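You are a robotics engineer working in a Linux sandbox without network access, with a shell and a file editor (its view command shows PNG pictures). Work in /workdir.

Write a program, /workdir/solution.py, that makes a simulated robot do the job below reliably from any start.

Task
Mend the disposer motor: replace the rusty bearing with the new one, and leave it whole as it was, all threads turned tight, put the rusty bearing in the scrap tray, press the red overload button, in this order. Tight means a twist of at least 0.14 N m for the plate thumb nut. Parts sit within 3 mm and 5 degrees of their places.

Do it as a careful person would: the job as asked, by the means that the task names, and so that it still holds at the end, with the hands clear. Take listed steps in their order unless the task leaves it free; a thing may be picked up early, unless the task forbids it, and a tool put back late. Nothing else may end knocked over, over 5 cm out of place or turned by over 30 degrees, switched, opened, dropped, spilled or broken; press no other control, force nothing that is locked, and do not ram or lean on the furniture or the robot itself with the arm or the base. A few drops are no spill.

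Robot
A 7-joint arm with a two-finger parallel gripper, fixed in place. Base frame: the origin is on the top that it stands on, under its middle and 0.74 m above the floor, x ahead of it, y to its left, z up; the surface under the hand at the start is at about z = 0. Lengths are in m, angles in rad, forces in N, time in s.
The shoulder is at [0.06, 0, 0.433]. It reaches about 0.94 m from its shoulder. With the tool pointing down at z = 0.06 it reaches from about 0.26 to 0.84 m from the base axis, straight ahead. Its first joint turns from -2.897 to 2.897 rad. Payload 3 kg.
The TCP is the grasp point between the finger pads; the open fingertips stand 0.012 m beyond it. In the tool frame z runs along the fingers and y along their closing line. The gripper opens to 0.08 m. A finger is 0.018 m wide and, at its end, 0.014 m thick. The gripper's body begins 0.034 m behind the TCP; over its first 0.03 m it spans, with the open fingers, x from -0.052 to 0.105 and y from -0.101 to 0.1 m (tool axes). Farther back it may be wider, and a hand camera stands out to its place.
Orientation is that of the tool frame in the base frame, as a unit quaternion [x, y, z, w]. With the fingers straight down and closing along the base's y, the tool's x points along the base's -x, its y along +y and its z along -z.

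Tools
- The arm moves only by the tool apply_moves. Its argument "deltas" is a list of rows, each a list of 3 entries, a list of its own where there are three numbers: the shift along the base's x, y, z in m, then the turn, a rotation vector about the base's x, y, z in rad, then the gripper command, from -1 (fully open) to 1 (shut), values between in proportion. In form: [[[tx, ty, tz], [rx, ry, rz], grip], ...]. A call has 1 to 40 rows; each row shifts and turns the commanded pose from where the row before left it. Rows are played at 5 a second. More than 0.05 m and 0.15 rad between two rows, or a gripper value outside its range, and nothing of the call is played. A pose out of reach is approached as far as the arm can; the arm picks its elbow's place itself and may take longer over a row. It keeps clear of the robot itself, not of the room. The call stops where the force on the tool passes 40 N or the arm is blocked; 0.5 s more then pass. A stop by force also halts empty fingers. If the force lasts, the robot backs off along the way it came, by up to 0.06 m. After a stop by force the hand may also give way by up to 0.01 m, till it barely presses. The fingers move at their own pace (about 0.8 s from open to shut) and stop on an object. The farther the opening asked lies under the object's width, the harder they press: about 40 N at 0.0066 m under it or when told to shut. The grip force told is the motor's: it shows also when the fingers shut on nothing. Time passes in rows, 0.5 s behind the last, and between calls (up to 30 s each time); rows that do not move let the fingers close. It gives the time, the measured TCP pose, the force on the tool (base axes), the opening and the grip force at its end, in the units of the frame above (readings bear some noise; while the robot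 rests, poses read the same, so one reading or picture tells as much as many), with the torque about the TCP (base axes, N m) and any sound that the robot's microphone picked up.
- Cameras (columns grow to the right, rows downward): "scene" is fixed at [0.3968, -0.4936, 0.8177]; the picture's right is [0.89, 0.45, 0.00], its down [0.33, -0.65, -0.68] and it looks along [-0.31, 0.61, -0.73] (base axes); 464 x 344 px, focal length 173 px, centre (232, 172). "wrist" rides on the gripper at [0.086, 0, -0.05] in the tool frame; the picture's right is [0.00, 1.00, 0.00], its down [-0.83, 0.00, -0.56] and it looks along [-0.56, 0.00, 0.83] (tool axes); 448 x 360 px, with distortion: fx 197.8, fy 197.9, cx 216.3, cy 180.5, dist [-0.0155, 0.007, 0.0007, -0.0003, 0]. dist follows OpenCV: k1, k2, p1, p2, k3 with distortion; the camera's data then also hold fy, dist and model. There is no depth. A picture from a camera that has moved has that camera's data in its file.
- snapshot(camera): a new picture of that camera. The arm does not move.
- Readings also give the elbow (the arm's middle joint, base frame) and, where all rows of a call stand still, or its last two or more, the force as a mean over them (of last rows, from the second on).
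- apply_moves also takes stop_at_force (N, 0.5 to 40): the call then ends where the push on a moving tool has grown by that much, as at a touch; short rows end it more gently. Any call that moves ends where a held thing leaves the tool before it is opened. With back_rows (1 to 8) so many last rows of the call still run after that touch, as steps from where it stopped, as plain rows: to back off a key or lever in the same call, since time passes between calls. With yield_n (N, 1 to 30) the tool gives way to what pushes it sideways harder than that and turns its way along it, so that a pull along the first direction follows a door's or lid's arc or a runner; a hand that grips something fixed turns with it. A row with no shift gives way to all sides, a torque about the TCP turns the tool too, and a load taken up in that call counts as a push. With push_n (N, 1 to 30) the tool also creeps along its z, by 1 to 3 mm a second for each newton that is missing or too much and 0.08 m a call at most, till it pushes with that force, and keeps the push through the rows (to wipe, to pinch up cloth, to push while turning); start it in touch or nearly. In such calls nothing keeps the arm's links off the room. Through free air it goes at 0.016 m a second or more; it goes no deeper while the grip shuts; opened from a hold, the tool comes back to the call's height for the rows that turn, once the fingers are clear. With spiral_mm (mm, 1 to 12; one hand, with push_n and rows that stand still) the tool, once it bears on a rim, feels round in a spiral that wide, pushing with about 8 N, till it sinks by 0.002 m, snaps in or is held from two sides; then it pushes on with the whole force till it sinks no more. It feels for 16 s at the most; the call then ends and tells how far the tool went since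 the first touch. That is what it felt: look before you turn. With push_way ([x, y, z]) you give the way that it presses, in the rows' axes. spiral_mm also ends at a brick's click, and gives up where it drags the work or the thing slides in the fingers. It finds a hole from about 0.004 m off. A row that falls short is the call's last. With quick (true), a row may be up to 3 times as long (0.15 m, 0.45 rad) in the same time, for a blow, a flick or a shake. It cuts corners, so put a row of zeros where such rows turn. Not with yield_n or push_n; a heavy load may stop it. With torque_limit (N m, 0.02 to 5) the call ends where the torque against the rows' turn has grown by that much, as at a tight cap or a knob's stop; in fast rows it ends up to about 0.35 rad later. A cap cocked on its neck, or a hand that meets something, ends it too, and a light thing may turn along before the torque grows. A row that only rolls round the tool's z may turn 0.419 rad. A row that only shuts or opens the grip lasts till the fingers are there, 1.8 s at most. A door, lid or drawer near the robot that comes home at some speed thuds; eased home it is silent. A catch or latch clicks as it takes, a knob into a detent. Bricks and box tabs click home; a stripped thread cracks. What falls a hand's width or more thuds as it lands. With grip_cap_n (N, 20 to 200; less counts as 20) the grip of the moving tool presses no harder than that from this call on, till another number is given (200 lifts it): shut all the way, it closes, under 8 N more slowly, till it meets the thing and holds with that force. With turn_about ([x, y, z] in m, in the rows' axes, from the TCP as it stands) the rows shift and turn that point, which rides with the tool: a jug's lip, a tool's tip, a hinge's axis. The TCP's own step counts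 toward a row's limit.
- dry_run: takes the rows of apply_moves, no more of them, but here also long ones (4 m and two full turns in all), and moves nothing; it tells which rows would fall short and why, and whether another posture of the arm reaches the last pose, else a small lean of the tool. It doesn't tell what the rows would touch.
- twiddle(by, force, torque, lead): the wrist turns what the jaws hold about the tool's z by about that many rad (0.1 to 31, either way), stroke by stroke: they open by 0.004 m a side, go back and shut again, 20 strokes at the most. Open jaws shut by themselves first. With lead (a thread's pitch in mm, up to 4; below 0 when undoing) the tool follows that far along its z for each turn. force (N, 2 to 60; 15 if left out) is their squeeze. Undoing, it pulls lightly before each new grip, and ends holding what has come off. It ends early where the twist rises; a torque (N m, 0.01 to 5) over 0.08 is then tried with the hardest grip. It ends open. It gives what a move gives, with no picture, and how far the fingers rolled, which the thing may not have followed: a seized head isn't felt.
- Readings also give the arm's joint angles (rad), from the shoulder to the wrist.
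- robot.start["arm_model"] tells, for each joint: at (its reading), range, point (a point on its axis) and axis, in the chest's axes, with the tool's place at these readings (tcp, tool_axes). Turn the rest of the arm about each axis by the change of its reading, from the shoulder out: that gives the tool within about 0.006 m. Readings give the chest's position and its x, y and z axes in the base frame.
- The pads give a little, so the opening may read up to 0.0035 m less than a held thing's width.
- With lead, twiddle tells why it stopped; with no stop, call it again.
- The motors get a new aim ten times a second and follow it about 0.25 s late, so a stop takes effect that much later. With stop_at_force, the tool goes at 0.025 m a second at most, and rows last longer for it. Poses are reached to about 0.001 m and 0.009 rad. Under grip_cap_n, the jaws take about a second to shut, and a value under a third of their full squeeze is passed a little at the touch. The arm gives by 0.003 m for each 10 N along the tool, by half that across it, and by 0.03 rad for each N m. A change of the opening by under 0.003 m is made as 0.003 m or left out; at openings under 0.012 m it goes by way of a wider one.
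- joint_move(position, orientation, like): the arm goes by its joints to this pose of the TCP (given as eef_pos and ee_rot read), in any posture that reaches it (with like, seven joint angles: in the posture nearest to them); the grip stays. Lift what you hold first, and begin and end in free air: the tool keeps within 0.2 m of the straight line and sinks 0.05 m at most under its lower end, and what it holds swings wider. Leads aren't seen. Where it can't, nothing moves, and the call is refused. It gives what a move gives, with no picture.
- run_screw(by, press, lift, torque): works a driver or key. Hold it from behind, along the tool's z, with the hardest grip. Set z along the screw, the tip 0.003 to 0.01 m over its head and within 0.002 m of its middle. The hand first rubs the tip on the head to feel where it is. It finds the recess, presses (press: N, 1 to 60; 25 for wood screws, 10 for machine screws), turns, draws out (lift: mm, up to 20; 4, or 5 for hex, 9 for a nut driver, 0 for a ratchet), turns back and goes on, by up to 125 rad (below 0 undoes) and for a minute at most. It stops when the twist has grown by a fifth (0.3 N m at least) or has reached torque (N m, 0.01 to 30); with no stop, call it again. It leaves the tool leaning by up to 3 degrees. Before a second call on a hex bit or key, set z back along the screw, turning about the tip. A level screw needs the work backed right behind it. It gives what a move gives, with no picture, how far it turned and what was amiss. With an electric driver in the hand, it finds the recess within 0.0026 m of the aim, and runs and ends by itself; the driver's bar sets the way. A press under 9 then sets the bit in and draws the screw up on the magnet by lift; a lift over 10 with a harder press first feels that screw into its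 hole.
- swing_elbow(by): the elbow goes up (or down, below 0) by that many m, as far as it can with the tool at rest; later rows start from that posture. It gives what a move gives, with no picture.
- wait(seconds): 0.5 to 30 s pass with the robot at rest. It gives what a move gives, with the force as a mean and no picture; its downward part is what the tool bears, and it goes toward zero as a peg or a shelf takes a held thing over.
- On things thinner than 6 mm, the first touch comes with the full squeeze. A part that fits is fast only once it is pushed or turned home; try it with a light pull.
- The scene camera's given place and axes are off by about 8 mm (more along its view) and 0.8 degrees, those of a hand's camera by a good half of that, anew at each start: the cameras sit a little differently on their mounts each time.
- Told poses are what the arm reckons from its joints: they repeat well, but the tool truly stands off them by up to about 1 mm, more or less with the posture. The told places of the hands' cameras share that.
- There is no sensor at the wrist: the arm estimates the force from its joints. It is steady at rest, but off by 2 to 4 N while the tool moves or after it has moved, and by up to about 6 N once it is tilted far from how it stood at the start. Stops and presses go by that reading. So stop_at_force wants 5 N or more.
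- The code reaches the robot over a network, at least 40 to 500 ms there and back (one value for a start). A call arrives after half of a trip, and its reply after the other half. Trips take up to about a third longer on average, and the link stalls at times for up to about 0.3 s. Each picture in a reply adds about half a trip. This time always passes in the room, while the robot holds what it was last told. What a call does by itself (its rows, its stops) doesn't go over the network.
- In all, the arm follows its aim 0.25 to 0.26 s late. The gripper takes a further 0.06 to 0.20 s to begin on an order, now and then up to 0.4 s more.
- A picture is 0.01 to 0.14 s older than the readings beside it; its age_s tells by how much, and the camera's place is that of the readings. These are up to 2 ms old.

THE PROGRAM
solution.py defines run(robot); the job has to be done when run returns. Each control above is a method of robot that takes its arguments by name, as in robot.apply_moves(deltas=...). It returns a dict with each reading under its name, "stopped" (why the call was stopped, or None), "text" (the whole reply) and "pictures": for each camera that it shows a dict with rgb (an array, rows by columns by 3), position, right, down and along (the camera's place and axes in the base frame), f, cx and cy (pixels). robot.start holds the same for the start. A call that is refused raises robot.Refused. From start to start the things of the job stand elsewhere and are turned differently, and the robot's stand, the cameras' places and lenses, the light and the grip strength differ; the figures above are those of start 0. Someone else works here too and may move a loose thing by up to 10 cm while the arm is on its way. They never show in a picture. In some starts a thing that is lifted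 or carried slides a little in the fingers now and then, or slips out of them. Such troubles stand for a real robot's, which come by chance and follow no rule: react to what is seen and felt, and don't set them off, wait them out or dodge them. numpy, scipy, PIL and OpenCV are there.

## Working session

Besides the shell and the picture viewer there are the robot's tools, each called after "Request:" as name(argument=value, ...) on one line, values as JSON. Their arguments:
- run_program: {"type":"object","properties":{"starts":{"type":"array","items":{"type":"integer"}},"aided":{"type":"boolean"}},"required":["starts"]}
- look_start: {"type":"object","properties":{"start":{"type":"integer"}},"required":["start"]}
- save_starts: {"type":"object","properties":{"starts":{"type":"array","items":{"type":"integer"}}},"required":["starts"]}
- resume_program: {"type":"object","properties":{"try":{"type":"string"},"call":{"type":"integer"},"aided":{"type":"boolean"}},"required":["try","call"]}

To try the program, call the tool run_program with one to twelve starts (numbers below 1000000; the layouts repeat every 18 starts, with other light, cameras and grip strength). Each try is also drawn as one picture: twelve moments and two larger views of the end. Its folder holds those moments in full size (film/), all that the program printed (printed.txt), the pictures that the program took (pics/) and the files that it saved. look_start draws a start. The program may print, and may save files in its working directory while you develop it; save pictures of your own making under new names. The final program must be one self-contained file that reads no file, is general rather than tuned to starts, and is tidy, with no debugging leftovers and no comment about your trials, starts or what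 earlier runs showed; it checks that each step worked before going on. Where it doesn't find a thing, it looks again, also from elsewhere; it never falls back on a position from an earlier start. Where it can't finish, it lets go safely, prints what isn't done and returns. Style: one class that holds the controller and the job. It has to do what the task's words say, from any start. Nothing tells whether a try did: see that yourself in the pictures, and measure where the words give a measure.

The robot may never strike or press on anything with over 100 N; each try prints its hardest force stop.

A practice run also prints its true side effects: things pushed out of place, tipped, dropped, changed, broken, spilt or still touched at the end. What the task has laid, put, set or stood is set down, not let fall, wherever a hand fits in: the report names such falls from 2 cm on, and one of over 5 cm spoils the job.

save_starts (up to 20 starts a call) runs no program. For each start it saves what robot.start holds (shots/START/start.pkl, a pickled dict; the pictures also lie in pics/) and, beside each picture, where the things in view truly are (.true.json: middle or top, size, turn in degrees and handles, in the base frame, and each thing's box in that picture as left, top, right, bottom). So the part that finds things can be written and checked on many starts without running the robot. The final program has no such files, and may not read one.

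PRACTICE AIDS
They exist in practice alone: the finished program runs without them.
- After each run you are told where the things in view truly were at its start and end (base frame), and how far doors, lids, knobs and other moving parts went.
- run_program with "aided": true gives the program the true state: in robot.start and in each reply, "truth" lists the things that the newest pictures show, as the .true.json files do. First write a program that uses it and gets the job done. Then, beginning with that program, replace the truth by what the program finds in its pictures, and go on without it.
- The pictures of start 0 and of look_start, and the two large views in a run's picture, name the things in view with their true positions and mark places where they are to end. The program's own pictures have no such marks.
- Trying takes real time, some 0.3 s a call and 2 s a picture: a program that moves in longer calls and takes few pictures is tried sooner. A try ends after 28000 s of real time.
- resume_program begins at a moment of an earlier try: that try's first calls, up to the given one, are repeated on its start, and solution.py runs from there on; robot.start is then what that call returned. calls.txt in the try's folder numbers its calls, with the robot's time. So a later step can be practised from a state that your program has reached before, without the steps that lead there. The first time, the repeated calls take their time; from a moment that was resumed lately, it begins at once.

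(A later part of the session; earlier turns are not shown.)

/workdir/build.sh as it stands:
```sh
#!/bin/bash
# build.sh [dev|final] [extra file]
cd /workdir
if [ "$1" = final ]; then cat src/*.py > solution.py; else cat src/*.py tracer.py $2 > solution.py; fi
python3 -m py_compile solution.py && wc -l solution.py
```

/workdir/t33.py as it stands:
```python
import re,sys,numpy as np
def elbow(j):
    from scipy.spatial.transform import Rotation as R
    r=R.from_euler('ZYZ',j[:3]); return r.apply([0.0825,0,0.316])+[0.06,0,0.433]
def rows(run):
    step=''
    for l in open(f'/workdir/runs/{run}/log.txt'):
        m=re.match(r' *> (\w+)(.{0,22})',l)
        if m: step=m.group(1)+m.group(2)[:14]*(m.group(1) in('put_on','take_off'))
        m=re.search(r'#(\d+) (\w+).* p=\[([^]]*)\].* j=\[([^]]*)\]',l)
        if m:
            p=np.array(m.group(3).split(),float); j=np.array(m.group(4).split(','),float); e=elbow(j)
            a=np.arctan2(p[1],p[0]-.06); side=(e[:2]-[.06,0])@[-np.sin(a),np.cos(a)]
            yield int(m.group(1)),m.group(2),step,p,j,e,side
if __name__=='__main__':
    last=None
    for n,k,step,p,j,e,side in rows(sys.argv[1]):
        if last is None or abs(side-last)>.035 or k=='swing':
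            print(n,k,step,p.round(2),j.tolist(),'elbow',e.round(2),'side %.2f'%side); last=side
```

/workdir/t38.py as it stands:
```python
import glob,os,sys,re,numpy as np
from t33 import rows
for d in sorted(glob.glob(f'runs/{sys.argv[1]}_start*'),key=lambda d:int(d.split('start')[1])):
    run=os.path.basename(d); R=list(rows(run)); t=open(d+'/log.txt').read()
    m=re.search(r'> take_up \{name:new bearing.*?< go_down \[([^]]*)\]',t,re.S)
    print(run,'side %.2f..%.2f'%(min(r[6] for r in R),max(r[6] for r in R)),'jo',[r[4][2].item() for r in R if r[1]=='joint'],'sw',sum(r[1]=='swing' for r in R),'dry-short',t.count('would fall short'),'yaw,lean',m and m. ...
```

Request:
run_program(starts=[56,57,58,59,60,64,65,66,67,68,69,70], aided=true)

```text
start 56: the program ran to its end; ended at 65 s after 41 calls; force stops 0; side effects: none; picture: runs/034_start56/film.png
truly, at the start (base frame, m): jammed disposer motor middle [0.272, 0.494, 0.083], turned 55.0 degrees; new bearing middle [0.057, 0.248, 0.01], turned 36.0 degrees; motor end plate middle [0.272, 0.494, 0.16], turned 55.0 degrees; plate thumb nut middle [0.232, 0.438, 0.16], turned 55.0 degrees; plate thumb nut middle [0.312, 0.55, 0.16], turned 55.0 degrees; jam scrap top [0.371, 0.698, 0.004], turned 66.0 degrees
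truly, at the end (base frame, m): jammed disposer motor middle [0.272, 0.494, 0.083], turned 55.0 degrees; new bearing middle [0.431, 0.356, 0.006], turned -142.0 degrees; motor end plate middle [0.272, 0.494, 0.16], turned 55.0 degrees; plate thumb nut middle [0.232, 0.438, 0.16], turned 55.0 degrees; plate thumb nut middle [0.312, 0.55, 0.16], turned 55.0 degrees; jam scrap top [0.371, 0.698, 0.004], turned 66.0 degrees; red overload button middle [0.332, 0.488, 0.153], slid to -0.0 (shut 0.0, open 0.004); scrap tray middle [0.371, 0.698, 0.011], turned 66.0 degrees; spare bearing tray middle [0.057, 0.248, 0.006], turned 36.0 degrees
truly, parts that move: red overload button slides from 0 (shut) to 4 (open) mm: -0 at the start, -0 to -0 on the way, -0 at the end
None

start 57: the program ran to its end; ended at 73 s after 42 calls; force stops 0; side effects: none; picture: runs/034_start57/film.png
truly, at the start (base frame, m): jammed disposer motor middle [0.48, 0.222, 0.083], turned -4.0 degrees; new bearing middle [0.219, 0.144, 0.01], turned 2.0 degrees; motor end plate middle [0.48, 0.222, 0.16], turned -4.0 degrees; plate thumb nut middle [0.411, 0.226, 0.16], turned -4.0 degrees; plate thumb nut middle [0.549, 0.217, 0.16], turned -4.0 degrees; jam scrap top [0.713, 0.228, 0.004], turned -20.0 degrees
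truly, at the end (base frame, m): jammed disposer motor middle [0.48, 0.222, 0.083], turned -4.0 degrees; new bearing middle [0.658, 0.103, 0.006], turned -147.0 degrees; motor end plate middle [0.48, 0.222, 0.16], turned -4.0 degrees; plate thumb nut middle [0.549, 0.217, 0.16], turned -4.0 degrees; jam scrap top [0.713, 0.228, 0.004], turned -20.0 degrees; scrap tray middle [0.713, 0.228, 0.011], turned -20.0 degrees; disposer motor leaflet middle [0.735, 0.458, 0.133], turned -6.0 degrees
truly, parts that move: red overload button slides from 0 (shut) to 4 (open) mm: -0 at the start, -0 to -0 on the way, -0 at the end
None

start 58: the program ran to its end; ended at 64 s after 40 calls; force stops 0; side effects: none; picture: runs/034_start58/film.png
truly, at the start (base frame, m): jammed disposer motor middle [0.183, 0.42, 0.083], turned 59.0 degrees; new bearing middle [-0.057, 0.262, 0.01], turned 17.0 degrees; motor end plate middle [0.183, 0.42, 0.16], turned 59.0 degrees; plate thumb nut middle [0.148, 0.361, 0.16], turned 59.0 degrees; plate thumb nut middle [0.219, 0.479, 0.16], turned 59.0 degrees; jam scrap top [0.348, 0.56, 0.004], turned 64.0 degrees; red overload button middle [0.243, 0.419, 0.153], slid to -0.0 (shut 0.0, open 0.004)
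truly, at the end (base frame, m): jammed disposer motor middle [0.183, 0.42, 0.083], turned 59.0 degrees; new bearing middle [0.337, 0.269, 0.006], turned -161.0 degrees; motor end plate middle [0.183, 0.42, 0.16], turned 59.0 degrees; plate thumb nut middle [0.148, 0.361, 0.16], turned 59.0 degrees; plate thumb nut middle [0.219, 0.479, 0.16], turned 59.0 degrees; jam scrap top [0.348, 0.56, 0.004], turned 64.0 degrees; scrap tray middle [0.348, 0.56, 0.011], turned 64.0 degrees; spare bearing tray middle [-0.057, 0.262, 0.006], turned 17.0 degrees
truly, parts that move: red overload button slides from 0 (shut) to 4 (open) mm: -0 at the start, -0 to -0 on the way, -0 at the end
None

start 59: the program ran to its end; ended at 69 s after 52 calls; force stops 0; side effects: none; picture: runs/034_start59/film.png
truly, at the start (base frame, m): jammed disposer motor middle [0.251, 0.47, 0.083], turned 54.0 degrees; new bearing middle [0.061, 0.25, 0.01], turned 56.0 degrees; motor end plate middle [0.251, 0.47, 0.16], turned 54.0 degrees; plate thumb nut middle [0.211, 0.414, 0.16], turned 54.0 degrees; plate thumb nut middle [0.292, 0.526, 0.16], turned 54.0 degrees; jam scrap top [0.419, 0.623, 0.004], turned 36.0 degrees
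truly, at the end (base frame, m): jammed disposer motor middle [0.251, 0.47, 0.083], turned 54.0 degrees; new bearing middle [0.412, 0.328, 0.006], turned 27.0 degrees; motor end plate middle [0.251, 0.47, 0.16], turned 54.0 degrees; plate thumb nut middle [0.211, 0.414, 0.16], turned 54.0 degrees; plate thumb nut middle [0.292, 0.526, 0.16], turned 54.0 degrees; jam scrap top [0.419, 0.623, 0.004], turned 36.0 degrees; scrap tray middle [0.419, 0.623, 0.011], turned 36.0 degrees; spare bearing tray middle [0.061, 0.25, 0.006], turned 56.0 degrees
truly, parts that move: red overload button slides from 0 (shut) to 4 (open) mm: -0 at the start, -0 to -0 on the way, -0 at the end
None

start 60: the program ran to its end; ended at 77 s after 56 calls; force stops 0; side effects: none; picture: runs/034_start60/film.png
truly, at the start (base frame, m): jammed disposer motor middle [0.174, 0.466, 0.083], turned -14.0 degrees; new bearing middle [0.044, 0.246, 0.01], turned 24.0 degrees; motor end plate middle [0.174, 0.466, 0.16], turned -14.0 degrees; plate thumb nut middle [0.107, 0.482, 0.16], turned -14.0 degrees; plate thumb nut middle [0.242, 0.45, 0.16], turned -14.0 degrees; jam scrap top [0.364, 0.692, 0.004], turned 55.0 degrees; red overload button middle [0.191, 0.408, 0.153], slid to -0.0 (shut 0.0, open 0.004); blue work t-shirt middle [-0.089, 0.586, 0.04], its own corners (two of the hem, then the upper outer ends) [[-0.013, 0.496, 0.002], [-0.11, 0.58, 0.002], [0.056, 0.588, 0.002], [-0.087, 0.484, 0.001]], the middle of its top edge [-0.166, 0.697, 0.005], 13% lying open
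truly, at the end (base frame, m): jammed disposer motor middle [0.174, 0.466, 0.083], turned -14.0 degrees; new bearing middle [0.319, 0.307, 0.006], turned -11.0 degrees; motor end plate middle [0.174, 0.466, 0.16], turned -14.0 degrees; plate thumb nut middle [0.107, 0.482, 0.16], turned -14.0 degrees; plate thumb nut middle [0.242, 0.45, 0.16], turned -14.0 degrees; jam scrap top [0.364, 0.692, 0.004], turned 55.0 degrees; red overload button middle [0.191, 0.408, 0.153], slid to -0.0 (shut 0.0, open 0.004); spare bearing tray middle [0.044, 0.246, 0.006], turned 24.0 degrees; scrap tray middle [0.364, 0.692, 0.011], turned 55.0 degrees
truly, parts that move: red overload button slides from 0 (shut) to 4 (open) mm: -0 at the start, -0 to -0 on the way, -0 at the end
None

start 64: the program ran to its end; ended at 62 s after 52 calls; force stops 0; side effects: none; picture: runs/034_start64/film.png
truly, at the start (base frame, m): jammed disposer motor middle [0.399, 0.15, 0.083], turned -6.0 degrees; new bearing middle [0.204, 0.156, 0.01], turned -4.0 degrees; motor end plate middle [0.399, 0.15, 0.16], turned -6.0 degrees; plate thumb nut middle [0.467, 0.143, 0.16], turned -6.0 degrees; jam scrap top [0.629, 0.212, 0.004], turned -47.0 degrees; red overload button middle [0.423, 0.095, 0.153], slid to -0.0 (shut 0.0, open 0.004)
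truly, at the end (base frame, m): jammed disposer motor middle [0.399, 0.15, 0.083], turned -6.0 degrees; new bearing middle [0.479, -0.05, 0.006], turned -159.0 degrees; motor end plate middle [0.399, 0.15, 0.16], turned -6.0 degrees; plate thumb nut middle [0.467, 0.143, 0.16], turned -6.0 degrees; jam scrap top [0.629, 0.212, 0.004], turned -47.0 degrees; red overload button middle [0.423, 0.095, 0.153], slid to -0.0 (shut 0.0, open 0.004); scrap tray middle [0.629, 0.212, 0.011], turned -47.0 degrees; spare bearing tray middle [0.204, 0.156, 0.006], turned -4.0 degrees
truly, parts that move: red overload button slides from 0 (shut) to 4 (open) mm: -0 at the start, -0 to -0 on the way, -0 at the end
None

start 65: the program ran to its end; ended at 81 s after 58 calls; force stops 0; side effects: none; picture: runs/034_start65/film.png
truly, at the start (base frame, m): jammed disposer motor middle [0.276, 0.47, 0.083], turned 65.0 degrees; new bearing middle [-0.009, 0.279, 0.01], turned 51.0 degrees; motor end plate middle [0.276, 0.47, 0.16], turned 65.0 degrees; plate thumb nut middle [0.246, 0.408, 0.16], turned 65.0 degrees; plate thumb nut middle [0.306, 0.532, 0.16], turned 65.0 degrees; jam scrap top [0.432, 0.621, 0.004], turned 45.0 degrees; red overload button middle [0.336, 0.475, 0.153], slid to -0.0 (shut 0.0, open 0.004)
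truly, at the end (base frame, m): jammed disposer motor middle [0.276, 0.47, 0.083], turned 65.0 degrees; new bearing middle [0.443, 0.342, 0.006], turned -127.0 degrees; motor end plate middle [0.276, 0.47, 0.16], turned 65.0 degrees; plate thumb nut middle [0.246, 0.408, 0.16], turned 65.0 degrees; jam scrap top [0.432, 0.621, 0.004], turned 45.0 degrees; scrap tray middle [0.432, 0.621, 0.011], turned 45.0 degrees
truly, parts that move: red overload button slides from 0 (shut) to 4 (open) mm: -0 at the start, -0 to -0 on the way, -0 at the end
None

start 66: the program ran to its end; ended at 57 s after 39 calls; force stops 0; side effects: none; picture: runs/034_start66/film.png
truly, at the start (base frame, m): jammed disposer motor middle [0.493, 0.15, 0.083], turned -37.0 degrees; new bearing middle [0.204, 0.082, 0.01], turned -17.0 degrees; motor end plate middle [0.493, 0.15, 0.16], turned -37.0 degrees; plate thumb nut middle [0.438, 0.191, 0.16], turned -37.0 degrees; plate thumb nut middle [0.548, 0.108, 0.16], turned -37.0 degrees; jam scrap top [0.77, 0.13, 0.004], turned 36.0 degrees; red overload button middle [0.486, 0.09, 0.153], slid to -0.0 (shut 0.0, open 0.004)
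truly, at the end (base frame, m): jammed disposer motor middle [0.493, 0.15, 0.083], turned -37.0 degrees; new bearing middle [0.509, -0.067, 0.006], turned -25.0 degrees; motor end plate middle [0.493, 0.15, 0.16], turned -37.0 degrees; plate thumb nut middle [0.548, 0.108, 0.16], turned -37.0 degrees; red overload button middle [0.486, 0.09, 0.153], slid to -0.0 (shut 0.0, open 0.004); scrap tray middle [0.77, 0.13, 0.011], turned 36.0 degrees; spare bearing tray middle [0.204, 0.082, 0.006], turned -17.0 degrees
truly, parts that move: red overload button slides from 0 (shut) to 4 (open) mm: -0 at the start, -0 to -0 on the way, -0 at the end
None

start 67: the program ran to its end; ended at 70 s after 41 calls; force stops 0; side effects: none; picture: runs/034_start67/film.png
truly, at the start (base frame, m): jammed disposer motor middle [0.407, 0.146, 0.083], turned 2.0 degrees; new bearing middle [0.198, 0.175, 0.01], turned 3.0 degrees; motor end plate middle [0.407, 0.146, 0.16], turned 2.0 degrees; plate thumb nut middle [0.338, 0.143, 0.16], turned 2.0 degrees; plate thumb nut middle [0.475, 0.148, 0.16], turned 2.0 degrees; jam scrap top [0.65, 0.17, 0.004], turned 8.0 degrees; red overload button middle [0.438, 0.095, 0.153], slid to -0.0 (shut 0.0, open 0.004)
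truly, at the end (base frame, m): jammed disposer motor middle [0.407, 0.146, 0.083], turned 2.0 degrees; new bearing middle [0.478, -0.054, 0.006], turned -153.0 degrees; motor end plate middle [0.407, 0.146, 0.16], turned 2.0 degrees; plate thumb nut middle [0.338, 0.143, 0.16], turned 2.0 degrees; plate thumb nut middle [0.475, 0.148, 0.16], turned 2.0 degrees; jam scrap top [0.65, 0.17, 0.004], turned 8.0 degrees; red overload button middle [0.438, 0.095, 0.153], slid to -0.0 (shut 0.0, open 0.004); scrap tray middle [0.65, 0.17, 0.011], turned 8.0 degrees; spare bearing tray middle [0.198, 0.175, 0.006], turned 3.0 degrees
truly, parts that move: red overload button slides from 0 (shut) to 4 (open) mm: -0 at the start, -0 to -0 on the way, -0 at the end
None

start 68: the program ran to its end; ended at 78 s after 49 calls; force stops 0; side effects: none; picture: runs/034_start68/film.png
truly, at the start (base frame, m): jammed disposer motor middle [0.516, 0.197, 0.083], turned 19.0 degrees; new bearing middle [0.191, 0.181, 0.01], turned 28.0 degrees; motor end plate middle [0.516, 0.197, 0.16], turned 19.0 degrees; plate thumb nut middle [0.451, 0.174, 0.16], turned 19.0 degrees; plate thumb nut middle [0.581, 0.22, 0.16], turned 19.0 degrees; jam scrap top [0.774, 0.2, 0.004], turned -38.0 degrees; red overload button middle [0.562, 0.158, 0.153], slid to -0.0 (shut 0.0, open 0.004)
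truly, at the end (base frame, m): jammed disposer motor middle [0.516, 0.197, 0.083], turned 19.0 degrees; new bearing middle [0.676, 0.054, 0.006], turned 29.0 degrees; motor end plate middle [0.516, 0.197, 0.16], turned 19.0 degrees; jam scrap top [0.774, 0.2, 0.004], turned -38.0 degrees; red overload button middle [0.562, 0.158, 0.153], slid to -0.0 (shut 0.0, open 0.004); scrap tray middle [0.774, 0.2, 0.011], turned -38.0 degrees; disposer motor leaflet middle [0.742, 0.468, 0.133], turned 1.0 degrees
truly, parts that move: red overload button slides from 0 (shut) to 4 (open) mm: -0 at the start, -0 to -0 on the way, -0 at the end
None

start 69: the program ran to its end; ended at 70 s after 40 calls; force stops 0; side effects: none; picture: runs/034_start69/film.png
truly, at the start (base frame, m): jammed disposer motor middle [0.563, 0.109, 0.083], turned 44.0 degrees; new bearing middle [0.299, 0.119, 0.01], turned 27.0 degrees; motor end plate middle [0.563, 0.109, 0.16], turned 44.0 degrees; plate thumb nut middle [0.514, 0.061, 0.16], turned 44.0 degrees; plate thumb nut middle [0.613, 0.157, 0.16], turned 44.0 degrees; jam scrap top [0.793, 0.153, 0.004], turned 19.0 degrees; red overload button middle [0.621, 0.092, 0.153], slid to -0.0 (shut 0.0, open 0.004)
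truly, at the end (base frame, m): jammed disposer motor middle [0.563, 0.109, 0.083], turned 44.0 degrees; new bearing middle [0.565, -0.099, 0.006], turned -53.0 degrees; motor end plate middle [0.563, 0.109, 0.16], turned 44.0 degrees; plate thumb nut middle [0.514, 0.061, 0.16], turned 44.0 degrees; plate thumb nut middle [0.613, 0.157, 0.16], turned 44.0 degrees; jam scrap top [0.793, 0.153, 0.004], turned 19.0 degrees; scrap tray middle [0.793, 0.153, 0.011], turned 19.0 degrees; spare bearing tray middle [0.299, 0.119, 0.006], turned 27.0 degrees
truly, parts that move: red overload button slides from 0 (shut) to 4 (open) mm: -0 at the start, -0 to -0 on the way, -0 at the end
None

start 70: the program ran to its end; ended at 128 s after 91 calls; force stops 0; side effects: none; picture: runs/034_start70/film.png
truly, at the start (base frame, m): jammed disposer motor middle [0.173, 0.391, 0.083], turned 48.0 degrees; new bearing middle [-0.028, 0.307, 0.01], turned 62.0 degrees; motor end plate middle [0.173, 0.391, 0.16], turned 48.0 degrees; plate thumb nut middle [0.127, 0.34, 0.16], turned 48.0 degrees; plate thumb nut middle [0.219, 0.442, 0.16], turned 48.0 degrees; jam scrap top [0.326, 0.572, 0.004], turned 31.0 degrees
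truly, at the end (base frame, m): jammed disposer motor middle [0.173, 0.391, 0.083], turned 48.0 degrees; new bearing middle [0.366, 0.31, 0.006], turned -99.0 degrees; motor end plate middle [0.173, 0.391, 0.16], turned 48.0 degrees; plate thumb nut middle [0.127, 0.34, 0.16], turned 48.0 degrees; jam scrap top [0.326, 0.572, 0.004], turned 31.0 degrees; red overload button middle [0.232, 0.378, 0.153], slid to -0.0 (shut 0.0, open 0.004); scrap tray middle [0.326, 0.572, 0.011], turned 31.0 degrees; spare bearing tray middle [-0.028, 0.307, 0.006], turned 62.0 degrees
truly, parts that move: red overload button slides from 0 (shut) to 4 (open) mm: -0 at the start, -0 to -0 on the way, -0 at the end
None
```

```bash
cd /workdir && python3 t38.py 034; grep -v snap runs/034_start70/log.txt | sed -n '/> take_up/,$p' | cut -c1-250 | head -70
```

```text
034_start56 side -0.19..0.08 jo [] sw 0 dry-short 0 yaw,lean ['4.7000', '-0.4000'] !! [] 
034_start57 side -0.05..0.05 jo [] sw 0 dry-short 0 yaw,lean ['3.6000', '-0.2500'] !! [] 
034_start58 side -0.24..0.05 jo [] sw 0 dry-short 0 yaw,lean ['4.7000', '-0.1200'] !! [] 
034_start59 side -0.08..0.02 jo [] sw 0 dry-short 10 yaw,lean ['1.6000', '0.7000'] !! [] 
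034_start60 side -0.17..0.09 jo [0.0] sw 1 dry-short 10 yaw,lean ['1.7000', '0.7000'] !! [] 
034_start64 side -0.11..0.10 jo [] sw 0 dry-short 10 yaw,lean ['3.5000', '-0.1200'] !! [] 
034_start65 side -0.14..0.02 jo [] sw 0 dry-short 5 yaw,lean ['4.7000', '-0.1200'] !! [] 
034_start66 side -0.11..0.01 jo [] sw 0 dry-short 0 yaw,lean ['0.4000', '0.5500'] !! [] 
034_start67 side -0.08..0.04 jo [] sw 0 dry-short 0 yaw,lean ['3.4000', '-0.2500'] !! [] 
034_start68 side -0.10..0.03 jo [] sw 0 dry-short 0 yaw,lean ['0.9000', '0.5500'] !! [] 
034_start69 side -0.12..0.05 jo [] sw 0 dry-short 0 yaw,lean ['2.1000', '-0.1200'] !! [] 
034_start70 side -0.08..0.11 jo [] sw 0 dry-short 0 yaw,lean ['4.4000', '0.0000'] !! ["the new bearing slipped out of the fingers')"] 
> take_up {name:new bearing,pose:[-0.0301 0.3013 0.0040 0.0000 0.0000 0.0000],lost:False,misses:()}
 #18 apply t=28 n=3  p=[0.2189 0.3761 0.2504] f=[-0.4,0.8,-0.9] tz=0.01 gap=0.049 j=[0.8,-0.1,0.3,2.7,0.1,0.5,-3.2]
 #19 dry every row is in reach
 #20 apply t=31 n=8  p=[-0.0304 0.3010 0.2151] f=[-0.4,-1.1,0.1] tz=0.00 gap=0.049 j=[1.7,-0.2,0.2,3.0,0.1,0.3,-2.6]
 #21 dry every row is in reach
 #22 apply t=33 n=6  p=[-0.0301 0.3009 0.0830] f=[0.5,0.3,-0.1] tz=0.12 gap=0.049 j=[1.9,0.4,-0.1,2.9,-0.2,-0.2,-2.4]
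 < go_down [-0.0301 0.3013 0.0178 4.4000 0.0000]
 sightings view23 ((0.9543,[-0.0283 0.3061 0.0046 0.0000 0.0000 0.0000]))
 > close_on {name:new bearing,pose:[-0.0283 0.3061 0.0040 0.0000 0.0000 0.0000],lost:False,misses:()} view23 4.4 0
  fit (view23) d= [-0.0, -0.1, 0.4, 0.0, 0.0, 0.0] 0.95
  #24 apply t=34 n=2  p=[-0.0288 0.3051 0.0435] f=[-0.3,0.7,-0.5] tz=-0.01 gap=0.049 j=[1.9,0.6,-0.1,2.8,-0.2,-0.3,-2.4]
  fit (view23,view25) d= [-0.0, 0.0, 0.1, 0.0, 0.0, 0.0] 0.90
  #26 apply t=36 n=2  p=[-0.0289 0.3055 0.0389] f=[-0.4,0.6,0.1] tz=0.03 gap=0.049 j=[1.9,0.6,-0.1,2.8,-0.2,-0.3,-2.4]
  #27 apply t=38 n=8 {'stop_at_force': 8} p=[-0.0288 0.3058 0.0186] f=[-0.6,-0.2,-0.1] tz=0.19 gap=0.049 j=[1.9,0.7,-0.1,2.7,-0.2,-0.3,-2.4]
  #28 apply t=39 n=2  p=[-0.0288 0.3058 0.0187] f=[-0.6,-0.1,-0.1] tz=0.17 gap=0.049 j=[1.9,0.7,-0.1,2.7,-0.2,-0.3,-2.4]
  #29 apply t=40 n=2  p=[-0.0276 0.3054 0.0179] f=[-0.6,0.0,-0.1] tz=0.19 gap=0.049 j=[1.9,0.7,-0.1,2.7,-0.2,-0.3,-2.4]
  #30 apply t=41 n=2  p=[-0.0282 0.3067 0.0174] f=[-0.4,-0.1,0.2] tz=0.13 gap=0.049 j=[1.9,0.7,-0.1,2.7,-0.2,-0.3,-2.4]
  #31 apply t=42 n=4  p=[-0.0280 0.3069 0.0187] f=[0.0,-0.6,3.2] tz=0.09 gap=0.0336 j=[1.9,0.7,-0.1,2.7,-0.2,-0.3,-2.4]
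  fit (view32) d= [-0.2, -0.3, 0.1, 0.0, -1.1, 0.3] 0.61
  < check_hold True [-1.2 -0.1 14.1] [ 0.001 -0.003]
 #33 apply t=44 n=12  p=[-0.0287 0.3043 0.0827] f=[-0.9,0.5,-0.8] tz=-0.19 gap=0.0 j=[1.9,0.5,-0.1,2.9,-0.3,-0.2,-2.3] stopped in row 4: the held thing left the tool; the commanded pose is now the measured one
 !! take_up RuntimeError('the new bearing slipped out of the fingers')
#34 apply t=45 n=3  p=[-0.0288 0.3045 0.0826] f=[-0.7,0.5,-0.7] tz=-0.18 gap=0.014 j=[1.9,0.5,-0.1,2.9,-0.3,-0.2,-2.3]
#35 apply t=48 n=8  p=[-0.0299 0.3012 0.2148] f=[0.6,-0.2,-0.8] tz=-0.08 gap=0.014 j=[1.7,-0.2,0.2,3.0,0.1,0.3,-2.6]
> search {name:new bearing,pose:[-0.0287 0.3043 0.0827 0.0000 0.0000 0.0000],lost:True,misses:()}
 #36 apply t=50 n=3  p=[-0.0302 0.3014 0.2147] f=[0.4,-0.4,-0.2] tz=-0.03 gap=0.0801 j=[1.7,-0.2,0.2,3.0,0.1,0.3,-2.6]
 #37 apply t=54 n=20  p=[-0.0498 0.3252 0.2543] f=[0.2,-1.3,-1.4] tz=-0.14 gap=0.0801 j=[2.6,-0.2,-0.7,2.8,-0.6,0.8,-0.6] out of reach, approached as far as the arm can: row 11 (row 11: the arm would meet the robot's body; short by 0.004 m and 0.122 
 #39 apply t=57 n=12  p=[0.0067 0.4084 0.2895] f=[0.5,-1.7,-1.4] tz=-0.06 gap=0.0801 j=[2.3,0.2,-0.6,2.2,0.1,1.3,-0.1]
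 #41 apply t=59 n=4  p=[0.0284 0.3247 0.2893] f=[-0.1,-1.4,-1.4] tz=0.09 gap=0.0801 j=[2.2,-0.1,-0.6,2.5,-0.0,1.3,0.0]
 sightings view38 ((1,[-0.0280 0.3045 0.0015 0.0000 0.0000 0.0000]))
 sightings view40 ((0.9807,[-0.0286 0.3027 0.0008 0.0000 0.0000 0.0000]))
 sightings view42 ((0.9951,[-0.0291 0.3038 0.0009 0.0000 0.0000 0.0000]))
 < agreed_sighting (2.976,[-0.0280 0.3045 0.0015 0.0000 0.0000 0.0000])
< search ([-0.0280 0.3045 0.0055],[0.0000 0.0000 1.0000])
> take_up {name:new bearing,pose:[-0.0280 0.3045 0.0000 0.0000 0.0000 0.0000],lost:False,misses:()}
 #43 apply t=61 n=3  p=[0.0283 0.3248 0.2894] f=[0.0,-1.4,-1.5] tz=0.10 gap=0.049 j=[2.2,-0.1,-0.6,2.5,-0.0,1.3,0.0]
 #44 dry every row is in reach
 #45 apply t=66 n=21  p=[-0.0271 0.3048 0.2156] f=[0.7,-0.7,0.0] tz=0.02 gap=0.049 j=[2.7,-0.3,-1.0,3.0,-0.6,0.4,-2.1]
 #46 dry every row is in reach
 #47 apply t=69 n=6  p=[-0.0271 0.3044 0.0800] f=[0.4,-0.8,-1.4] tz=0.01 gap=0.049 j=[1.9,0.5,-0.0,2.9,-0.0,-0.2,-2.5]
 < go_down [-0.0280 0.3045 0.0138 4.4000 0.0000]
 sightings view48 ((0.9102,[-0.0291 0.3051 0.0043 0.0000 0.0000 0.0000]))
 > close_on {name:new bearing,pose:[-0.0291 0.3051 0.0040 0.0000 0.0000 0.0000],lost:False,misses:()} view48 4.4 0
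  fit (view48) d= [0.0, 0.1, 0.4, 0.0, 0.0, 0.0] 0.91
  #49 apply t=70 n=2  p=[-0.0282 0.3055 0.0442] f=[1.7,-0.9,-0.7] tz=0.17 gap=0.049 j=[1.9,0.6,-0.0,2.8,-0.0,-0.3,-2.5]
  fit (view48,view50) d= [0.1, 0.1, 0.4, 0.0, 0.0, 0.0] 0.85
  #51 apply t=72 n=2  p=[-0.0278 0.3052 0.0396] f=[1.6,-1.0,-0.7] tz=0.13 gap=0.049 j=[1.9,0.6,-0.0,2.8,-0.0,-0.3,-2.5]
  #52 apply t=74 n=8 {'stop_at_force': 8} p=[-0.0279 0.3055 0.0189] f=[0.6,-1.0,-0.2] tz=0.07 gap=0.049 j=[1.9,0.7,-0.0,2.7,-0.0,-0.3,-2.5]
  #53 apply t=75 n=2  p=[-0.0295 0.3051 0.0190] f=[0.8,-0.6,-0.6] tz=0.00 gap=0.049 j=[1.9,0.7,-0.0,2.7,-0.0,-0.3,-2.5]
  #54 apply t=76 n=2  p=[-0.0290 0.3060 0.0189] f=[0.7,-0.8,-0.8] tz=0.02 gap=0.049 j=[1.9,0.7,-0.0,2.7,-0.0,-0.3,-2.5]
  #55 apply t=77 n=2  p=[-0.0286 0.3046 0.0180] f=[0.6,-0.6,-0.8] tz=-0.02 gap=0.049 j=[1.9,0.7,-0.0,2.7,-0.0,-0.3,-2.5]
  #56 apply t=79 n=4  p=[-0.0287 0.3047 0.0180] f=[0.8,-0.7,-0.7] tz=-0.06 gap=0.0333 j=[1.9,0.7,-0.0,2.7,-0.0,-0.3,-2.5]
  fit (view57) d= [0.4, -0.2, 0.0, 0.0, 0.5, 0.1] 0.53
  < check_hold True [ 0.4 -0.1 13.1] [0.001 0.001]
 #58 apply t=82 n=12  p=[-0.0277 0.3041 0.2145] f=[-0.1,-0.5,-1.4] tz=-0.12 gap=0.0333 j=[1.8,-0.2,0.0,3.0,0.0,0.3,-2.6]
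R picked
> set_down
 #59 dry every row is in reach
 #60 apply t=89 n=32  p=[0.3557 0.3145 0.2146] f=[-0.8,-0.8,-1.2] tz=-0.02 gap=0.0 j=[1.2,0.1,-0.3,2.6,0.1,0.4,-1.1] heard: thud stopped in row 30: the held thing left the tool; the commanded pose is now the measured one
 !! go_down RuntimeError('the new bearing slipped out of the fingers')
 !! set_down RuntimeError('the new bearing slipped out of the fingers')
#61 apply t=90 n=3  p=[0.3556 0.3145 0.2144] f=[-0.7,-0.5,-1.3] tz=-0.01 gap=0.014 j=[1.2,0.1,-0.3,2.6,0.1,0.4,-1.1]
> search {name:new bearing,pose:[0.3557 0.3145 0.2146 0.0000 0.0000 0.0000],lost:True,misses:()}
 #62 apply t=92 n=3  p=[0.3556 0.3145 0.2144] f=[-0.5,-0.6,-1.3] tz=-0.01 gap=0.0801 j=[1.2,0.1,-0.3,2.6,0.1,0.4,-1.1]
 #63 apply t=94 n=9  p=[0.3275 0.3412 0.2900] f=[1.1,-0.7,-1.6] tz=-0.18 gap=0.0801 j=[1.2,0.2,-0.3,2.2,0.1,1.3,-0.0]
 #65 apply t=96 n=4  p=[0.3907 0.4001 0.2898] f=[0.8,-0.1,-1.3] tz=0.04 gap=0.0801 j=[1.2,0.4,-0.4,1.8,0.1,1.5,-0.1]
 #67 apply t=98 n=4  p=[0.4170 0.3110 0.2897] f=[1.6,-0.1,-1.6] tz=-0.06 gap=0.0801 j=[1.1,0.3,-0.4,2.0,0.1,1.4,-0.1]
 sightings view64 ((1,[0.3397 0.3214 0.0011 0.0000 0.0000 0.0000]))
 sightings view66 ((0.915,[0.3400 0.3211 0.0008 0.0000 0.0000 0.0000]))
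 sightings view68 ((0.9903,[0.3396 0.3211 0.0005 0.0000 0.0000 0.0000]))
```

```bash
cd /workdir && sed -i 's/^SEED=4/SEED=5/' e7.py && ./build.sh dev e7.py
```

```text
1774 solution.py
```

Request:
run_program(starts=[58,66,67,68,69,70,71,72,74,77,78,83], aided=true)

```text
start 58: the program ran to its end; ended at 1500 s after 781 calls; force stops 1, the hardest at 40 N; side effects: jam worn was dropped, not set down; rusty bearing was let fall 20 cm into its place; picture: runs/035_start58/film.png
truly, at the start (base frame, m): jammed disposer motor middle [0.183, 0.42, 0.083], turned 59.0 degrees; new bearing middle [-0.057, 0.262, 0.01], turned 17.0 degrees; motor end plate middle [0.183, 0.42, 0.16], turned 59.0 degrees; plate thumb nut middle [0.148, 0.361, 0.16], turned 59.0 degrees; plate thumb nut middle [0.219, 0.479, 0.16], turned 59.0 degrees; jam scrap top [0.348, 0.56, 0.004], turned 64.0 degrees; red overload button middle [0.243, 0.419, 0.153], slid to -0.0 (shut 0.0, open 0.004)
truly, at the end (base frame, m): jammed disposer motor middle [0.183, 0.42, 0.083], turned 59.0 degrees; new bearing middle [0.184, 0.42, 0.132], turned 104.0 degrees; bronze collar middle [0.184, 0.42, 0.143], turned 30.0 degrees; motor end plate middle [0.397, 0.267, 0.01], turned -19.0 degrees; plate thumb nut middle [0.439, 0.502, 0.006], turned 164.0 degrees; rusty bearing middle [0.279, 0.264, 0.006], turned 26.0 degrees; jam scrap top [0.348, 0.56, 0.004], turned 64.0 degrees; red overload button middle [0.243, 0.419, 0.153], slid to -0.0 (shut 0.0, open 0.004); scrap tray middle [0.348, 0.56, 0.011], turned 64.0 degrees
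truly, parts that move: red overload button slides from 0 (shut) to 4 (open) mm: -0 at the start, -0 to -0 on the way, -0 at the end
EXC Enough()

start 66: the program ran to its end; ended at 1404 s after 828 calls; force stops 0; side effects: none; picture: runs/035_start66/film.png
truly, at the start (base frame, m): jammed disposer motor middle [0.493, 0.15, 0.083], turned -37.0 degrees; new bearing middle [0.204, 0.082, 0.01], turned -17.0 degrees; motor end plate middle [0.493, 0.15, 0.16], turned -37.0 degrees; plate thumb nut middle [0.438, 0.191, 0.16], turned -37.0 degrees; plate thumb nut middle [0.548, 0.108, 0.16], turned -37.0 degrees; jam scrap top [0.77, 0.13, 0.004], turned 36.0 degrees; red overload button middle [0.486, 0.09, 0.153], slid to -0.0 (shut 0.0, open 0.004)
truly, at the end (base frame, m): jammed disposer motor middle [0.493, 0.149, 0.083], turned -37.0 degrees; motor end plate middle [0.493, 0.149, 0.16], turned -36.0 degrees; plate thumb nut middle [0.438, 0.19, 0.16], turned -124.0 degrees; plate thumb nut middle [0.548, 0.107, 0.16], turned 132.0 degrees; rusty bearing middle [0.771, 0.131, 0.01], turned 12.0 degrees; jam scrap top [0.771, 0.131, 0.004], turned 36.0 degrees; red overload button middle [0.486, 0.089, 0.153], slid to -0.0 (shut 0.0, open 0.004); spare bearing tray middle [0.204, 0.082, 0.006], turned -17.0 degrees; scrap tray middle [0.771, 0.131, 0.011], turned 36.0 degrees
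truly, parts that move: red overload button slides from 0 (shut) to 4 (open) mm: -0 at the start, -0 to 4 on the way, -0 at the end
all well

start 67: the program ran to its end; ended at 1871 s after 920 calls; force stops 1, the hardest at 40 N; side effects: none; picture: runs/035_start67/film.png
truly, at the start (base frame, m): jammed disposer motor middle [0.407, 0.146, 0.083], turned 2.0 degrees; new bearing middle [0.198, 0.175, 0.01], turned 3.0 degrees; motor end plate middle [0.407, 0.146, 0.16], turned 2.0 degrees; plate thumb nut middle [0.338, 0.143, 0.16], turned 2.0 degrees; plate thumb nut middle [0.475, 0.148, 0.16], turned 2.0 degrees; jam scrap top [0.65, 0.17, 0.004], turned 8.0 degrees; red overload button middle [0.438, 0.095, 0.153], slid to -0.0 (shut 0.0, open 0.004)
truly, at the end (base frame, m): jammed disposer motor middle [0.405, 0.145, 0.083], turned 2.0 degrees; motor end plate middle [0.405, 0.145, 0.16], turned 2.0 degrees; plate thumb nut middle [0.336, 0.143, 0.16], turned -72.0 degrees; plate thumb nut middle [0.474, 0.147, 0.16], turned -89.0 degrees; rusty bearing middle [0.651, 0.17, 0.01], turned -43.0 degrees; jam scrap top [0.65, 0.17, 0.004], turned 8.0 degrees; red overload button middle [0.436, 0.094, 0.153], slid to -0.0 (shut 0.0, open 0.004); scrap tray middle [0.65, 0.17, 0.011], turned 8.0 degrees; spare bearing tray middle [0.198, 0.175, 0.006], turned 3.0 degrees
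truly, parts that move: red overload button slides from 0 (shut) to 4 (open) mm: -0 at the start, -0 to 4 on the way, -0 at the end
all well

start 68: the program ran to its end; ended at 1867 s after 960 calls; force stops 0; side effects: none; picture: runs/035_start68/film.png
truly, at the start (base frame, m): jammed disposer motor middle [0.516, 0.197, 0.083], turned 19.0 degrees; new bearing middle [0.191, 0.181, 0.01], turned 28.0 degrees; motor end plate middle [0.516, 0.197, 0.16], turned 19.0 degrees; plate thumb nut middle [0.451, 0.174, 0.16], turned 19.0 degrees; plate thumb nut middle [0.581, 0.22, 0.16], turned 19.0 degrees; jam scrap top [0.774, 0.2, 0.004], turned -38.0 degrees; red overload button middle [0.562, 0.158, 0.153], slid to -0.0 (shut 0.0, open 0.004)
truly, at the end (base frame, m): jammed disposer motor middle [0.517, 0.195, 0.083], turned 19.0 degrees; motor end plate middle [0.517, 0.196, 0.16], turned 19.0 degrees; plate thumb nut middle [0.451, 0.173, 0.16], turned -55.0 degrees; plate thumb nut middle [0.582, 0.218, 0.16], turned 127.0 degrees; rusty bearing middle [0.773, 0.199, 0.01], turned -153.0 degrees; jam scrap top [0.774, 0.2, 0.004], turned -38.0 degrees; red overload button middle [0.562, 0.156, 0.153], slid to -0.0 (shut 0.0, open 0.004); scrap tray middle [0.774, 0.2, 0.011], turned -38.0 degrees; disposer motor leaflet middle [0.742, 0.468, 0.133], turned 1.0 degrees
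truly, parts that move: red overload button slides from 0 (shut) to 4 (open) mm: -0 at the start, -0 to 4 on the way, -0 at the end
all well

start 69: the program ran to its end; ended at 1264 s after 884 calls; force stops 0; side effects: jam bearing is still touched; picture: runs/035_start69/film.png
truly, at the start (base frame, m): jammed disposer motor middle [0.563, 0.109, 0.083], turned 44.0 degrees; new bearing middle [0.299, 0.119, 0.01], turned 27.0 degrees; motor end plate middle [0.563, 0.109, 0.16], turned 44.0 degrees; plate thumb nut middle [0.514, 0.061, 0.16], turned 44.0 degrees; plate thumb nut middle [0.613, 0.157, 0.16], turned 44.0 degrees; jam scrap top [0.793, 0.153, 0.004], turned 19.0 degrees; red overload button middle [0.621, 0.092, 0.153], slid to -0.0 (shut 0.0, open 0.004)
truly, at the end (base frame, m): jammed disposer motor middle [0.563, 0.109, 0.083], turned 44.0 degrees; new bearing middle [0.239, 0.26, 0.205], turned 27.0 degrees; bronze collar middle [0.668, -0.039, 0.006], turned 58.0 degrees; motor end plate middle [0.444, -0.059, 0.01], turned 40.0 degrees; plate thumb nut middle [0.638, -0.083, 0.006], turned -71.0 degrees; rusty bearing middle [0.377, 0.208, 0.006], turned 159.0 degrees; jam scrap top [0.793, 0.153, 0.004], turned 19.0 degrees; spare bearing tray middle [0.299, 0.119, 0.006], turned 27.0 degrees; blue work t-shirt middle [0.402, 0.427, 0.04], its own corners (two of the hem, then the upper outer ends) [[0.392, 0.31, 0.002], [0.383, 0.438, 0.002], [0.506, 0.326, 0.002], [0.331, 0.354, 0.001]], the middle of its top edge [0.426, 0.56, 0.005], 13% lying open
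truly, parts that move: red overload button slides from 0 (shut) to 4 (open) mm: -0 at the start, -0 to -0 on the way, -0 at the end
on bearing the hand finds no way down to the place

start 70: the program ran to its end; ended at 1562 s after 903 calls; force stops 0; side effects: none; picture: runs/035_start70/film.png
truly, at the start (base frame, m): jammed disposer motor middle [0.173, 0.391, 0.083], turned 48.0 degrees; new bearing middle [-0.028, 0.307, 0.01], turned 62.0 degrees; motor end plate middle [0.173, 0.391, 0.16], turned 48.0 degrees; plate thumb nut middle [0.127, 0.34, 0.16], turned 48.0 degrees; plate thumb nut middle [0.219, 0.442, 0.16], turned 48.0 degrees; jam scrap top [0.326, 0.572, 0.004], turned 31.0 degrees
truly, at the end (base frame, m): jammed disposer motor middle [0.174, 0.39, 0.083], turned 48.0 degrees; motor end plate middle [0.175, 0.39, 0.16], turned 47.0 degrees; plate thumb nut middle [0.128, 0.339, 0.16], turned 31.0 degrees; plate thumb nut middle [0.221, 0.441, 0.16], turned -118.0 degrees; rusty bearing middle [0.325, 0.573, 0.01], turned -77.0 degrees; jam scrap top [0.326, 0.572, 0.004], turned 31.0 degrees; red overload button middle [0.233, 0.377, 0.153], slid to -0.0 (shut 0.0, open 0.004); scrap tray middle [0.326, 0.572, 0.011], turned 31.0 degrees; spare bearing tray middle [-0.028, 0.307, 0.006], turned 62.0 degrees
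truly, parts that move: red overload button slides from 0 (shut) to 4 (open) mm: -0 at the start, -0 to 4 on the way, -0 at the end
all well

start 71: the program ran to its end; ended at 1953 s after 1154 calls; force stops 0; side effects: none; picture: runs/035_start71/film.png
truly, at the start (base frame, m): jammed disposer motor middle [0.52, 0.153, 0.083], turned -31.0 degrees; new bearing middle [0.297, 0.208, 0.01], turned 5.0 degrees; motor end plate middle [0.52, 0.153, 0.16], turned -31.0 degrees; plate thumb nut middle [0.461, 0.188, 0.16], turned -31.0 degrees; plate thumb nut middle [0.579, 0.117, 0.16], turned -31.0 degrees; jam scrap top [0.745, 0.098, 0.004], turned 4.0 degrees; red overload button middle [0.519, 0.093, 0.153], slid to -0.0 (shut 0.0, open 0.004)
truly, at the end (base frame, m): jammed disposer motor middle [0.526, 0.145, 0.083], turned -35.0 degrees; motor end plate middle [0.526, 0.145, 0.16], turned -35.0 degrees; plate thumb nut middle [0.47, 0.185, 0.16], turned -159.0 degrees; rusty bearing middle [0.682, -0.077, 0.006], turned -94.0 degrees; jam scrap top [0.744, 0.097, 0.004], turned 4.0 degrees; red overload button middle [0.52, 0.085, 0.153], slid to -0.0 (shut 0.0, open 0.004); blue work t-shirt middle [0.402, 0.427, 0.04], its own corners (two of the hem, then the upper outer ends) [[0.392, 0.31, 0.002], [0.383, 0.438, 0.002], [0.506, 0.326, 0.002], [0.331, 0.354, 0.001]], the middle of its top edge [0.426, 0.56, 0.005], 13% lying open; spare bearing tray middle [0.297, 0.208, 0.006], turned 5.0 degrees; disposer motor leaflet middle [0.764, 0.442, 0.133], turned 4.0 degrees; scrap tray middle [0.744, 0.097, 0.011], turned 4.0 degrees
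truly, parts that move: red overload button slides from 0 (shut) to 4 (open) mm: -0 at the start, -0 to -0 on the way, -0 at the end
EXC Enough()

start 72: the program ran to its end; ended at 1600 s after 953 calls; force stops 0; side effects: none; picture: runs/035_start72/film.png
truly, at the start (base frame, m): jammed disposer motor middle [0.482, 0.182, 0.083], turned -43.0 degrees; new bearing middle [0.244, 0.137, 0.01], turned -11.0 degrees; motor end plate middle [0.482, 0.182, 0.16], turned -43.0 degrees; plate thumb nut middle [0.432, 0.229, 0.16], turned -43.0 degrees; plate thumb nut middle [0.533, 0.135, 0.16], turned -43.0 degrees; jam scrap top [0.708, 0.22, 0.004], turned 19.0 degrees; red overload button middle [0.469, 0.123, 0.153], slid to -0.0 (shut 0.0, open 0.004)
truly, at the end (base frame, m): jammed disposer motor middle [0.482, 0.182, 0.083], turned -43.0 degrees; motor end plate middle [0.483, 0.183, 0.16], turned -43.0 degrees; plate thumb nut middle [0.432, 0.229, 0.16], turned 151.0 degrees; plate thumb nut middle [0.533, 0.135, 0.16], turned 96.0 degrees; rusty bearing middle [0.708, 0.22, 0.01], turned 19.0 degrees; jam scrap top [0.708, 0.22, 0.004], turned 19.0 degrees; red overload button middle [0.469, 0.123, 0.153], slid to -0.0 (shut 0.0, open 0.004); spare bearing tray middle [0.244, 0.137, 0.006], turned -11.0 degrees; scrap tray middle [0.708, 0.22, 0.011], turned 19.0 degrees
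truly, parts that move: red overload button slides from 0 (shut) to 4 (open) mm: -0 at the start, -0 to 4 on the way, -0 at the end
all well

start 74: the program ran to its end; ended at 1035 s after 528 calls; force stops 0; side effects: jam worn was dropped, not set down; rusty bearing was let fall 6 cm into its place; picture: runs/035_start74/film.png
truly, at the start (base frame, m): jammed disposer motor middle [0.272, 0.494, 0.083], turned 55.0 degrees; new bearing middle [0.057, 0.248, 0.01], turned 36.0 degrees; motor end plate middle [0.272, 0.494, 0.16], turned 55.0 degrees; plate thumb nut middle [0.232, 0.438, 0.16], turned 55.0 degrees; plate thumb nut middle [0.312, 0.55, 0.16], turned 55.0 degrees; jam scrap top [0.371, 0.698, 0.004], turned 66.0 degrees
truly, at the end (base frame, m): jammed disposer motor middle [0.272, 0.494, 0.083], turned 55.0 degrees; new bearing middle [0.057, 0.248, 0.01], turned 36.0 degrees; bronze collar middle [0.334, 0.276, 0.006], turned -167.0 degrees; motor end plate middle [0.544, 0.519, 0.01], turned 97.0 degrees; plate thumb nut middle [0.433, 0.359, 0.006], turned -47.0 degrees; plate thumb nut middle [0.377, 0.318, 0.006], turned -11.0 degrees; rusty bearing middle [0.326, 0.519, 0.129], turned 54.0 degrees; jam scrap top [0.371, 0.698, 0.004], turned 66.0 degrees; red overload button middle [0.332, 0.488, 0.153], slid to -0.0 (shut 0.0, open 0.004); scrap tray middle [0.371, 0.698, 0.011], turned 66.0 degrees; disposer motor leaflet middle [0.163, 0.861, 0.133], turned 55.0 degrees; blue work t-shirt middle [-0.089, 0.586, 0.04], its own corners (two of the hem, then the upper outer ends) [[-0.013, 0.496, 0.002], [-0.11, 0.58, 0.002], [0.056, 0.588, 0.002], [-0.087, 0.484, 0.001]], the middle of its top edge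 [-0.166, 0.697, 0.005], 13% lying open; spare bearing tray middle [0.057, 0.248, 0.006], turned 36.0 degrees
truly, parts that move: red overload button slides from 0 (shut) to 4 (open) mm: -0 at the start, -0 to -0 on the way, -0 at the end
EXC Enough()

start 77: the program ran to its end; ended at 1576 s after 770 calls; force stops 0; side effects: none; picture: runs/035_start77/film.png
truly, at the start (base frame, m): jammed disposer motor middle [0.251, 0.47, 0.083], turned 54.0 degrees; new bearing middle [0.061, 0.25, 0.01], turned 56.0 degrees; motor end plate middle [0.251, 0.47, 0.16], turned 54.0 degrees; plate thumb nut middle [0.211, 0.414, 0.16], turned 54.0 degrees; plate thumb nut middle [0.292, 0.526, 0.16], turned 54.0 degrees; jam scrap top [0.419, 0.623, 0.004], turned 36.0 degrees; blue work t-shirt middle [-0.089, 0.586, 0.04], its own corners (two of the hem, then the upper outer ends) [[-0.013, 0.496, 0.002], [-0.11, 0.58, 0.002], [0.056, 0.588, 0.002], [-0.087, 0.484, 0.001]], the middle of its top edge [-0.166, 0.697, 0.005], 13% lying open
truly, at the end (base frame, m): jammed disposer motor middle [0.251, 0.47, 0.083], turned 54.0 degrees; new bearing middle [0.252, 0.47, 0.132], turned 163.0 degrees; bronze collar middle [0.251, 0.47, 0.143], turned -135.0 degrees; motor end plate middle [0.477, 0.457, 0.01], turned 93.0 degrees; plate thumb nut middle [0.418, 0.35, 0.006], turned -52.0 degrees; plate thumb nut middle [0.37, 0.294, 0.006], turned -73.0 degrees; rusty bearing middle [0.045, 0.414, 0.006], turned -22.0 degrees; jam scrap top [0.419, 0.623, 0.004], turned 36.0 degrees; red overload button middle [0.311, 0.464, 0.153], slid to -0.0 (shut 0.0, open 0.004); scrap tray middle [0.419, 0.623, 0.011], turned 36.0 degrees;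 spare bearing tray middle [0.061, 0.25, 0.006], turned 56.0 degrees; disposer motor leaflet middle [0.192, 0.833, 0.133], turned 45.0 degrees; blue work t-shirt middle [-0.089, 0.586, 0.04], its own corners (two of the hem, then the upper outer ends) [[-0.013, 0.496, 0.002], [-0.11, 0.58, 0.002], [0.056, 0.588, 0.002], [-0.087, 0.484, 0.001]], the middle of its top edge [-0.166, 0.697, 0.005], 13% lying open
truly, parts that move: red overload button slides from 0 (shut) to 4 (open) mm: -0 at the start, -0 to -0 on the way, -0 at the end
EXC Enough()

start 78: the program ran to its end; ended at 1425 s after 885 calls; force stops 0; side effects: none; picture: runs/035_start78/film.png
truly, at the start (base frame, m): jammed disposer motor middle [0.174, 0.466, 0.083], turned -14.0 degrees; new bearing middle [0.044, 0.246, 0.01], turned 24.0 degrees; motor end plate middle [0.174, 0.466, 0.16], turned -14.0 degrees; plate thumb nut middle [0.107, 0.482, 0.16], turned -14.0 degrees; plate thumb nut middle [0.242, 0.45, 0.16], turned -14.0 degrees; jam scrap top [0.364, 0.692, 0.004], turned 55.0 degrees
truly, at the end (base frame, m): jammed disposer motor middle [0.174, 0.466, 0.083], turned -14.0 degrees; motor end plate middle [0.174, 0.466, 0.16], turned -13.0 degrees; plate thumb nut middle [0.107, 0.482, 0.16], turned -53.0 degrees; plate thumb nut middle [0.241, 0.45, 0.16], turned 79.0 degrees; rusty bearing middle [0.364, 0.692, 0.01], turned -82.0 degrees; jam scrap top [0.364, 0.692, 0.004], turned 55.0 degrees; red overload button middle [0.191, 0.408, 0.153], slid to -0.0 (shut 0.0, open 0.004); spare bearing tray middle [0.044, 0.246, 0.006], turned 24.0 degrees; blue work t-shirt middle [-0.089, 0.586, 0.04], its own corners (two of the hem, then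 the upper outer ends) [[-0.013, 0.496, 0.002], [-0.11, 0.58, 0.002], [0.056, 0.588, 0.002], [-0.087, 0.484, 0.001]], the middle of its top edge [-0.166, 0.697, 0.005], 13% lying open
truly, parts that move: red overload button slides from 0 (shut) to 4 (open) mm: -0 at the start, -0 to 4 on the way, -0 at the end
all well

start 83: the program ran to its end; ended at 1713 s after 969 calls; force stops 0; side effects: none; picture: runs/035_start83/film.png
truly, at the start (base frame, m): jammed disposer motor middle [0.276, 0.47, 0.083], turned 65.0 degrees; new bearing middle [-0.009, 0.279, 0.01], turned 51.0 degrees; motor end plate middle [0.276, 0.47, 0.16], turned 65.0 degrees; plate thumb nut middle [0.246, 0.408, 0.16], turned 65.0 degrees; plate thumb nut middle [0.306, 0.532, 0.16], turned 65.0 degrees; jam scrap top [0.432, 0.621, 0.004], turned 45.0 degrees
truly, at the end (base frame, m): jammed disposer motor middle [0.277, 0.471, 0.083], turned 64.0 degrees; motor end plate middle [0.277, 0.471, 0.16], turned 64.0 degrees; plate thumb nut middle [0.246, 0.409, 0.16], turned -15.0 degrees; plate thumb nut middle [0.307, 0.533, 0.16], turned -59.0 degrees; rusty bearing middle [0.432, 0.619, 0.01], turned -3.0 degrees; jam scrap top [0.432, 0.621, 0.004], turned 45.0 degrees; red overload button middle [0.336, 0.475, 0.153], slid to -0.0 (shut 0.0, open 0.004); scrap tray middle [0.432, 0.621, 0.011], turned 45.0 degrees
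truly, parts that move: red overload button slides from 0 (shut) to 4 (open) mm: -0 at the start, -0 to 4 on the way, -0 at the end
all well
```

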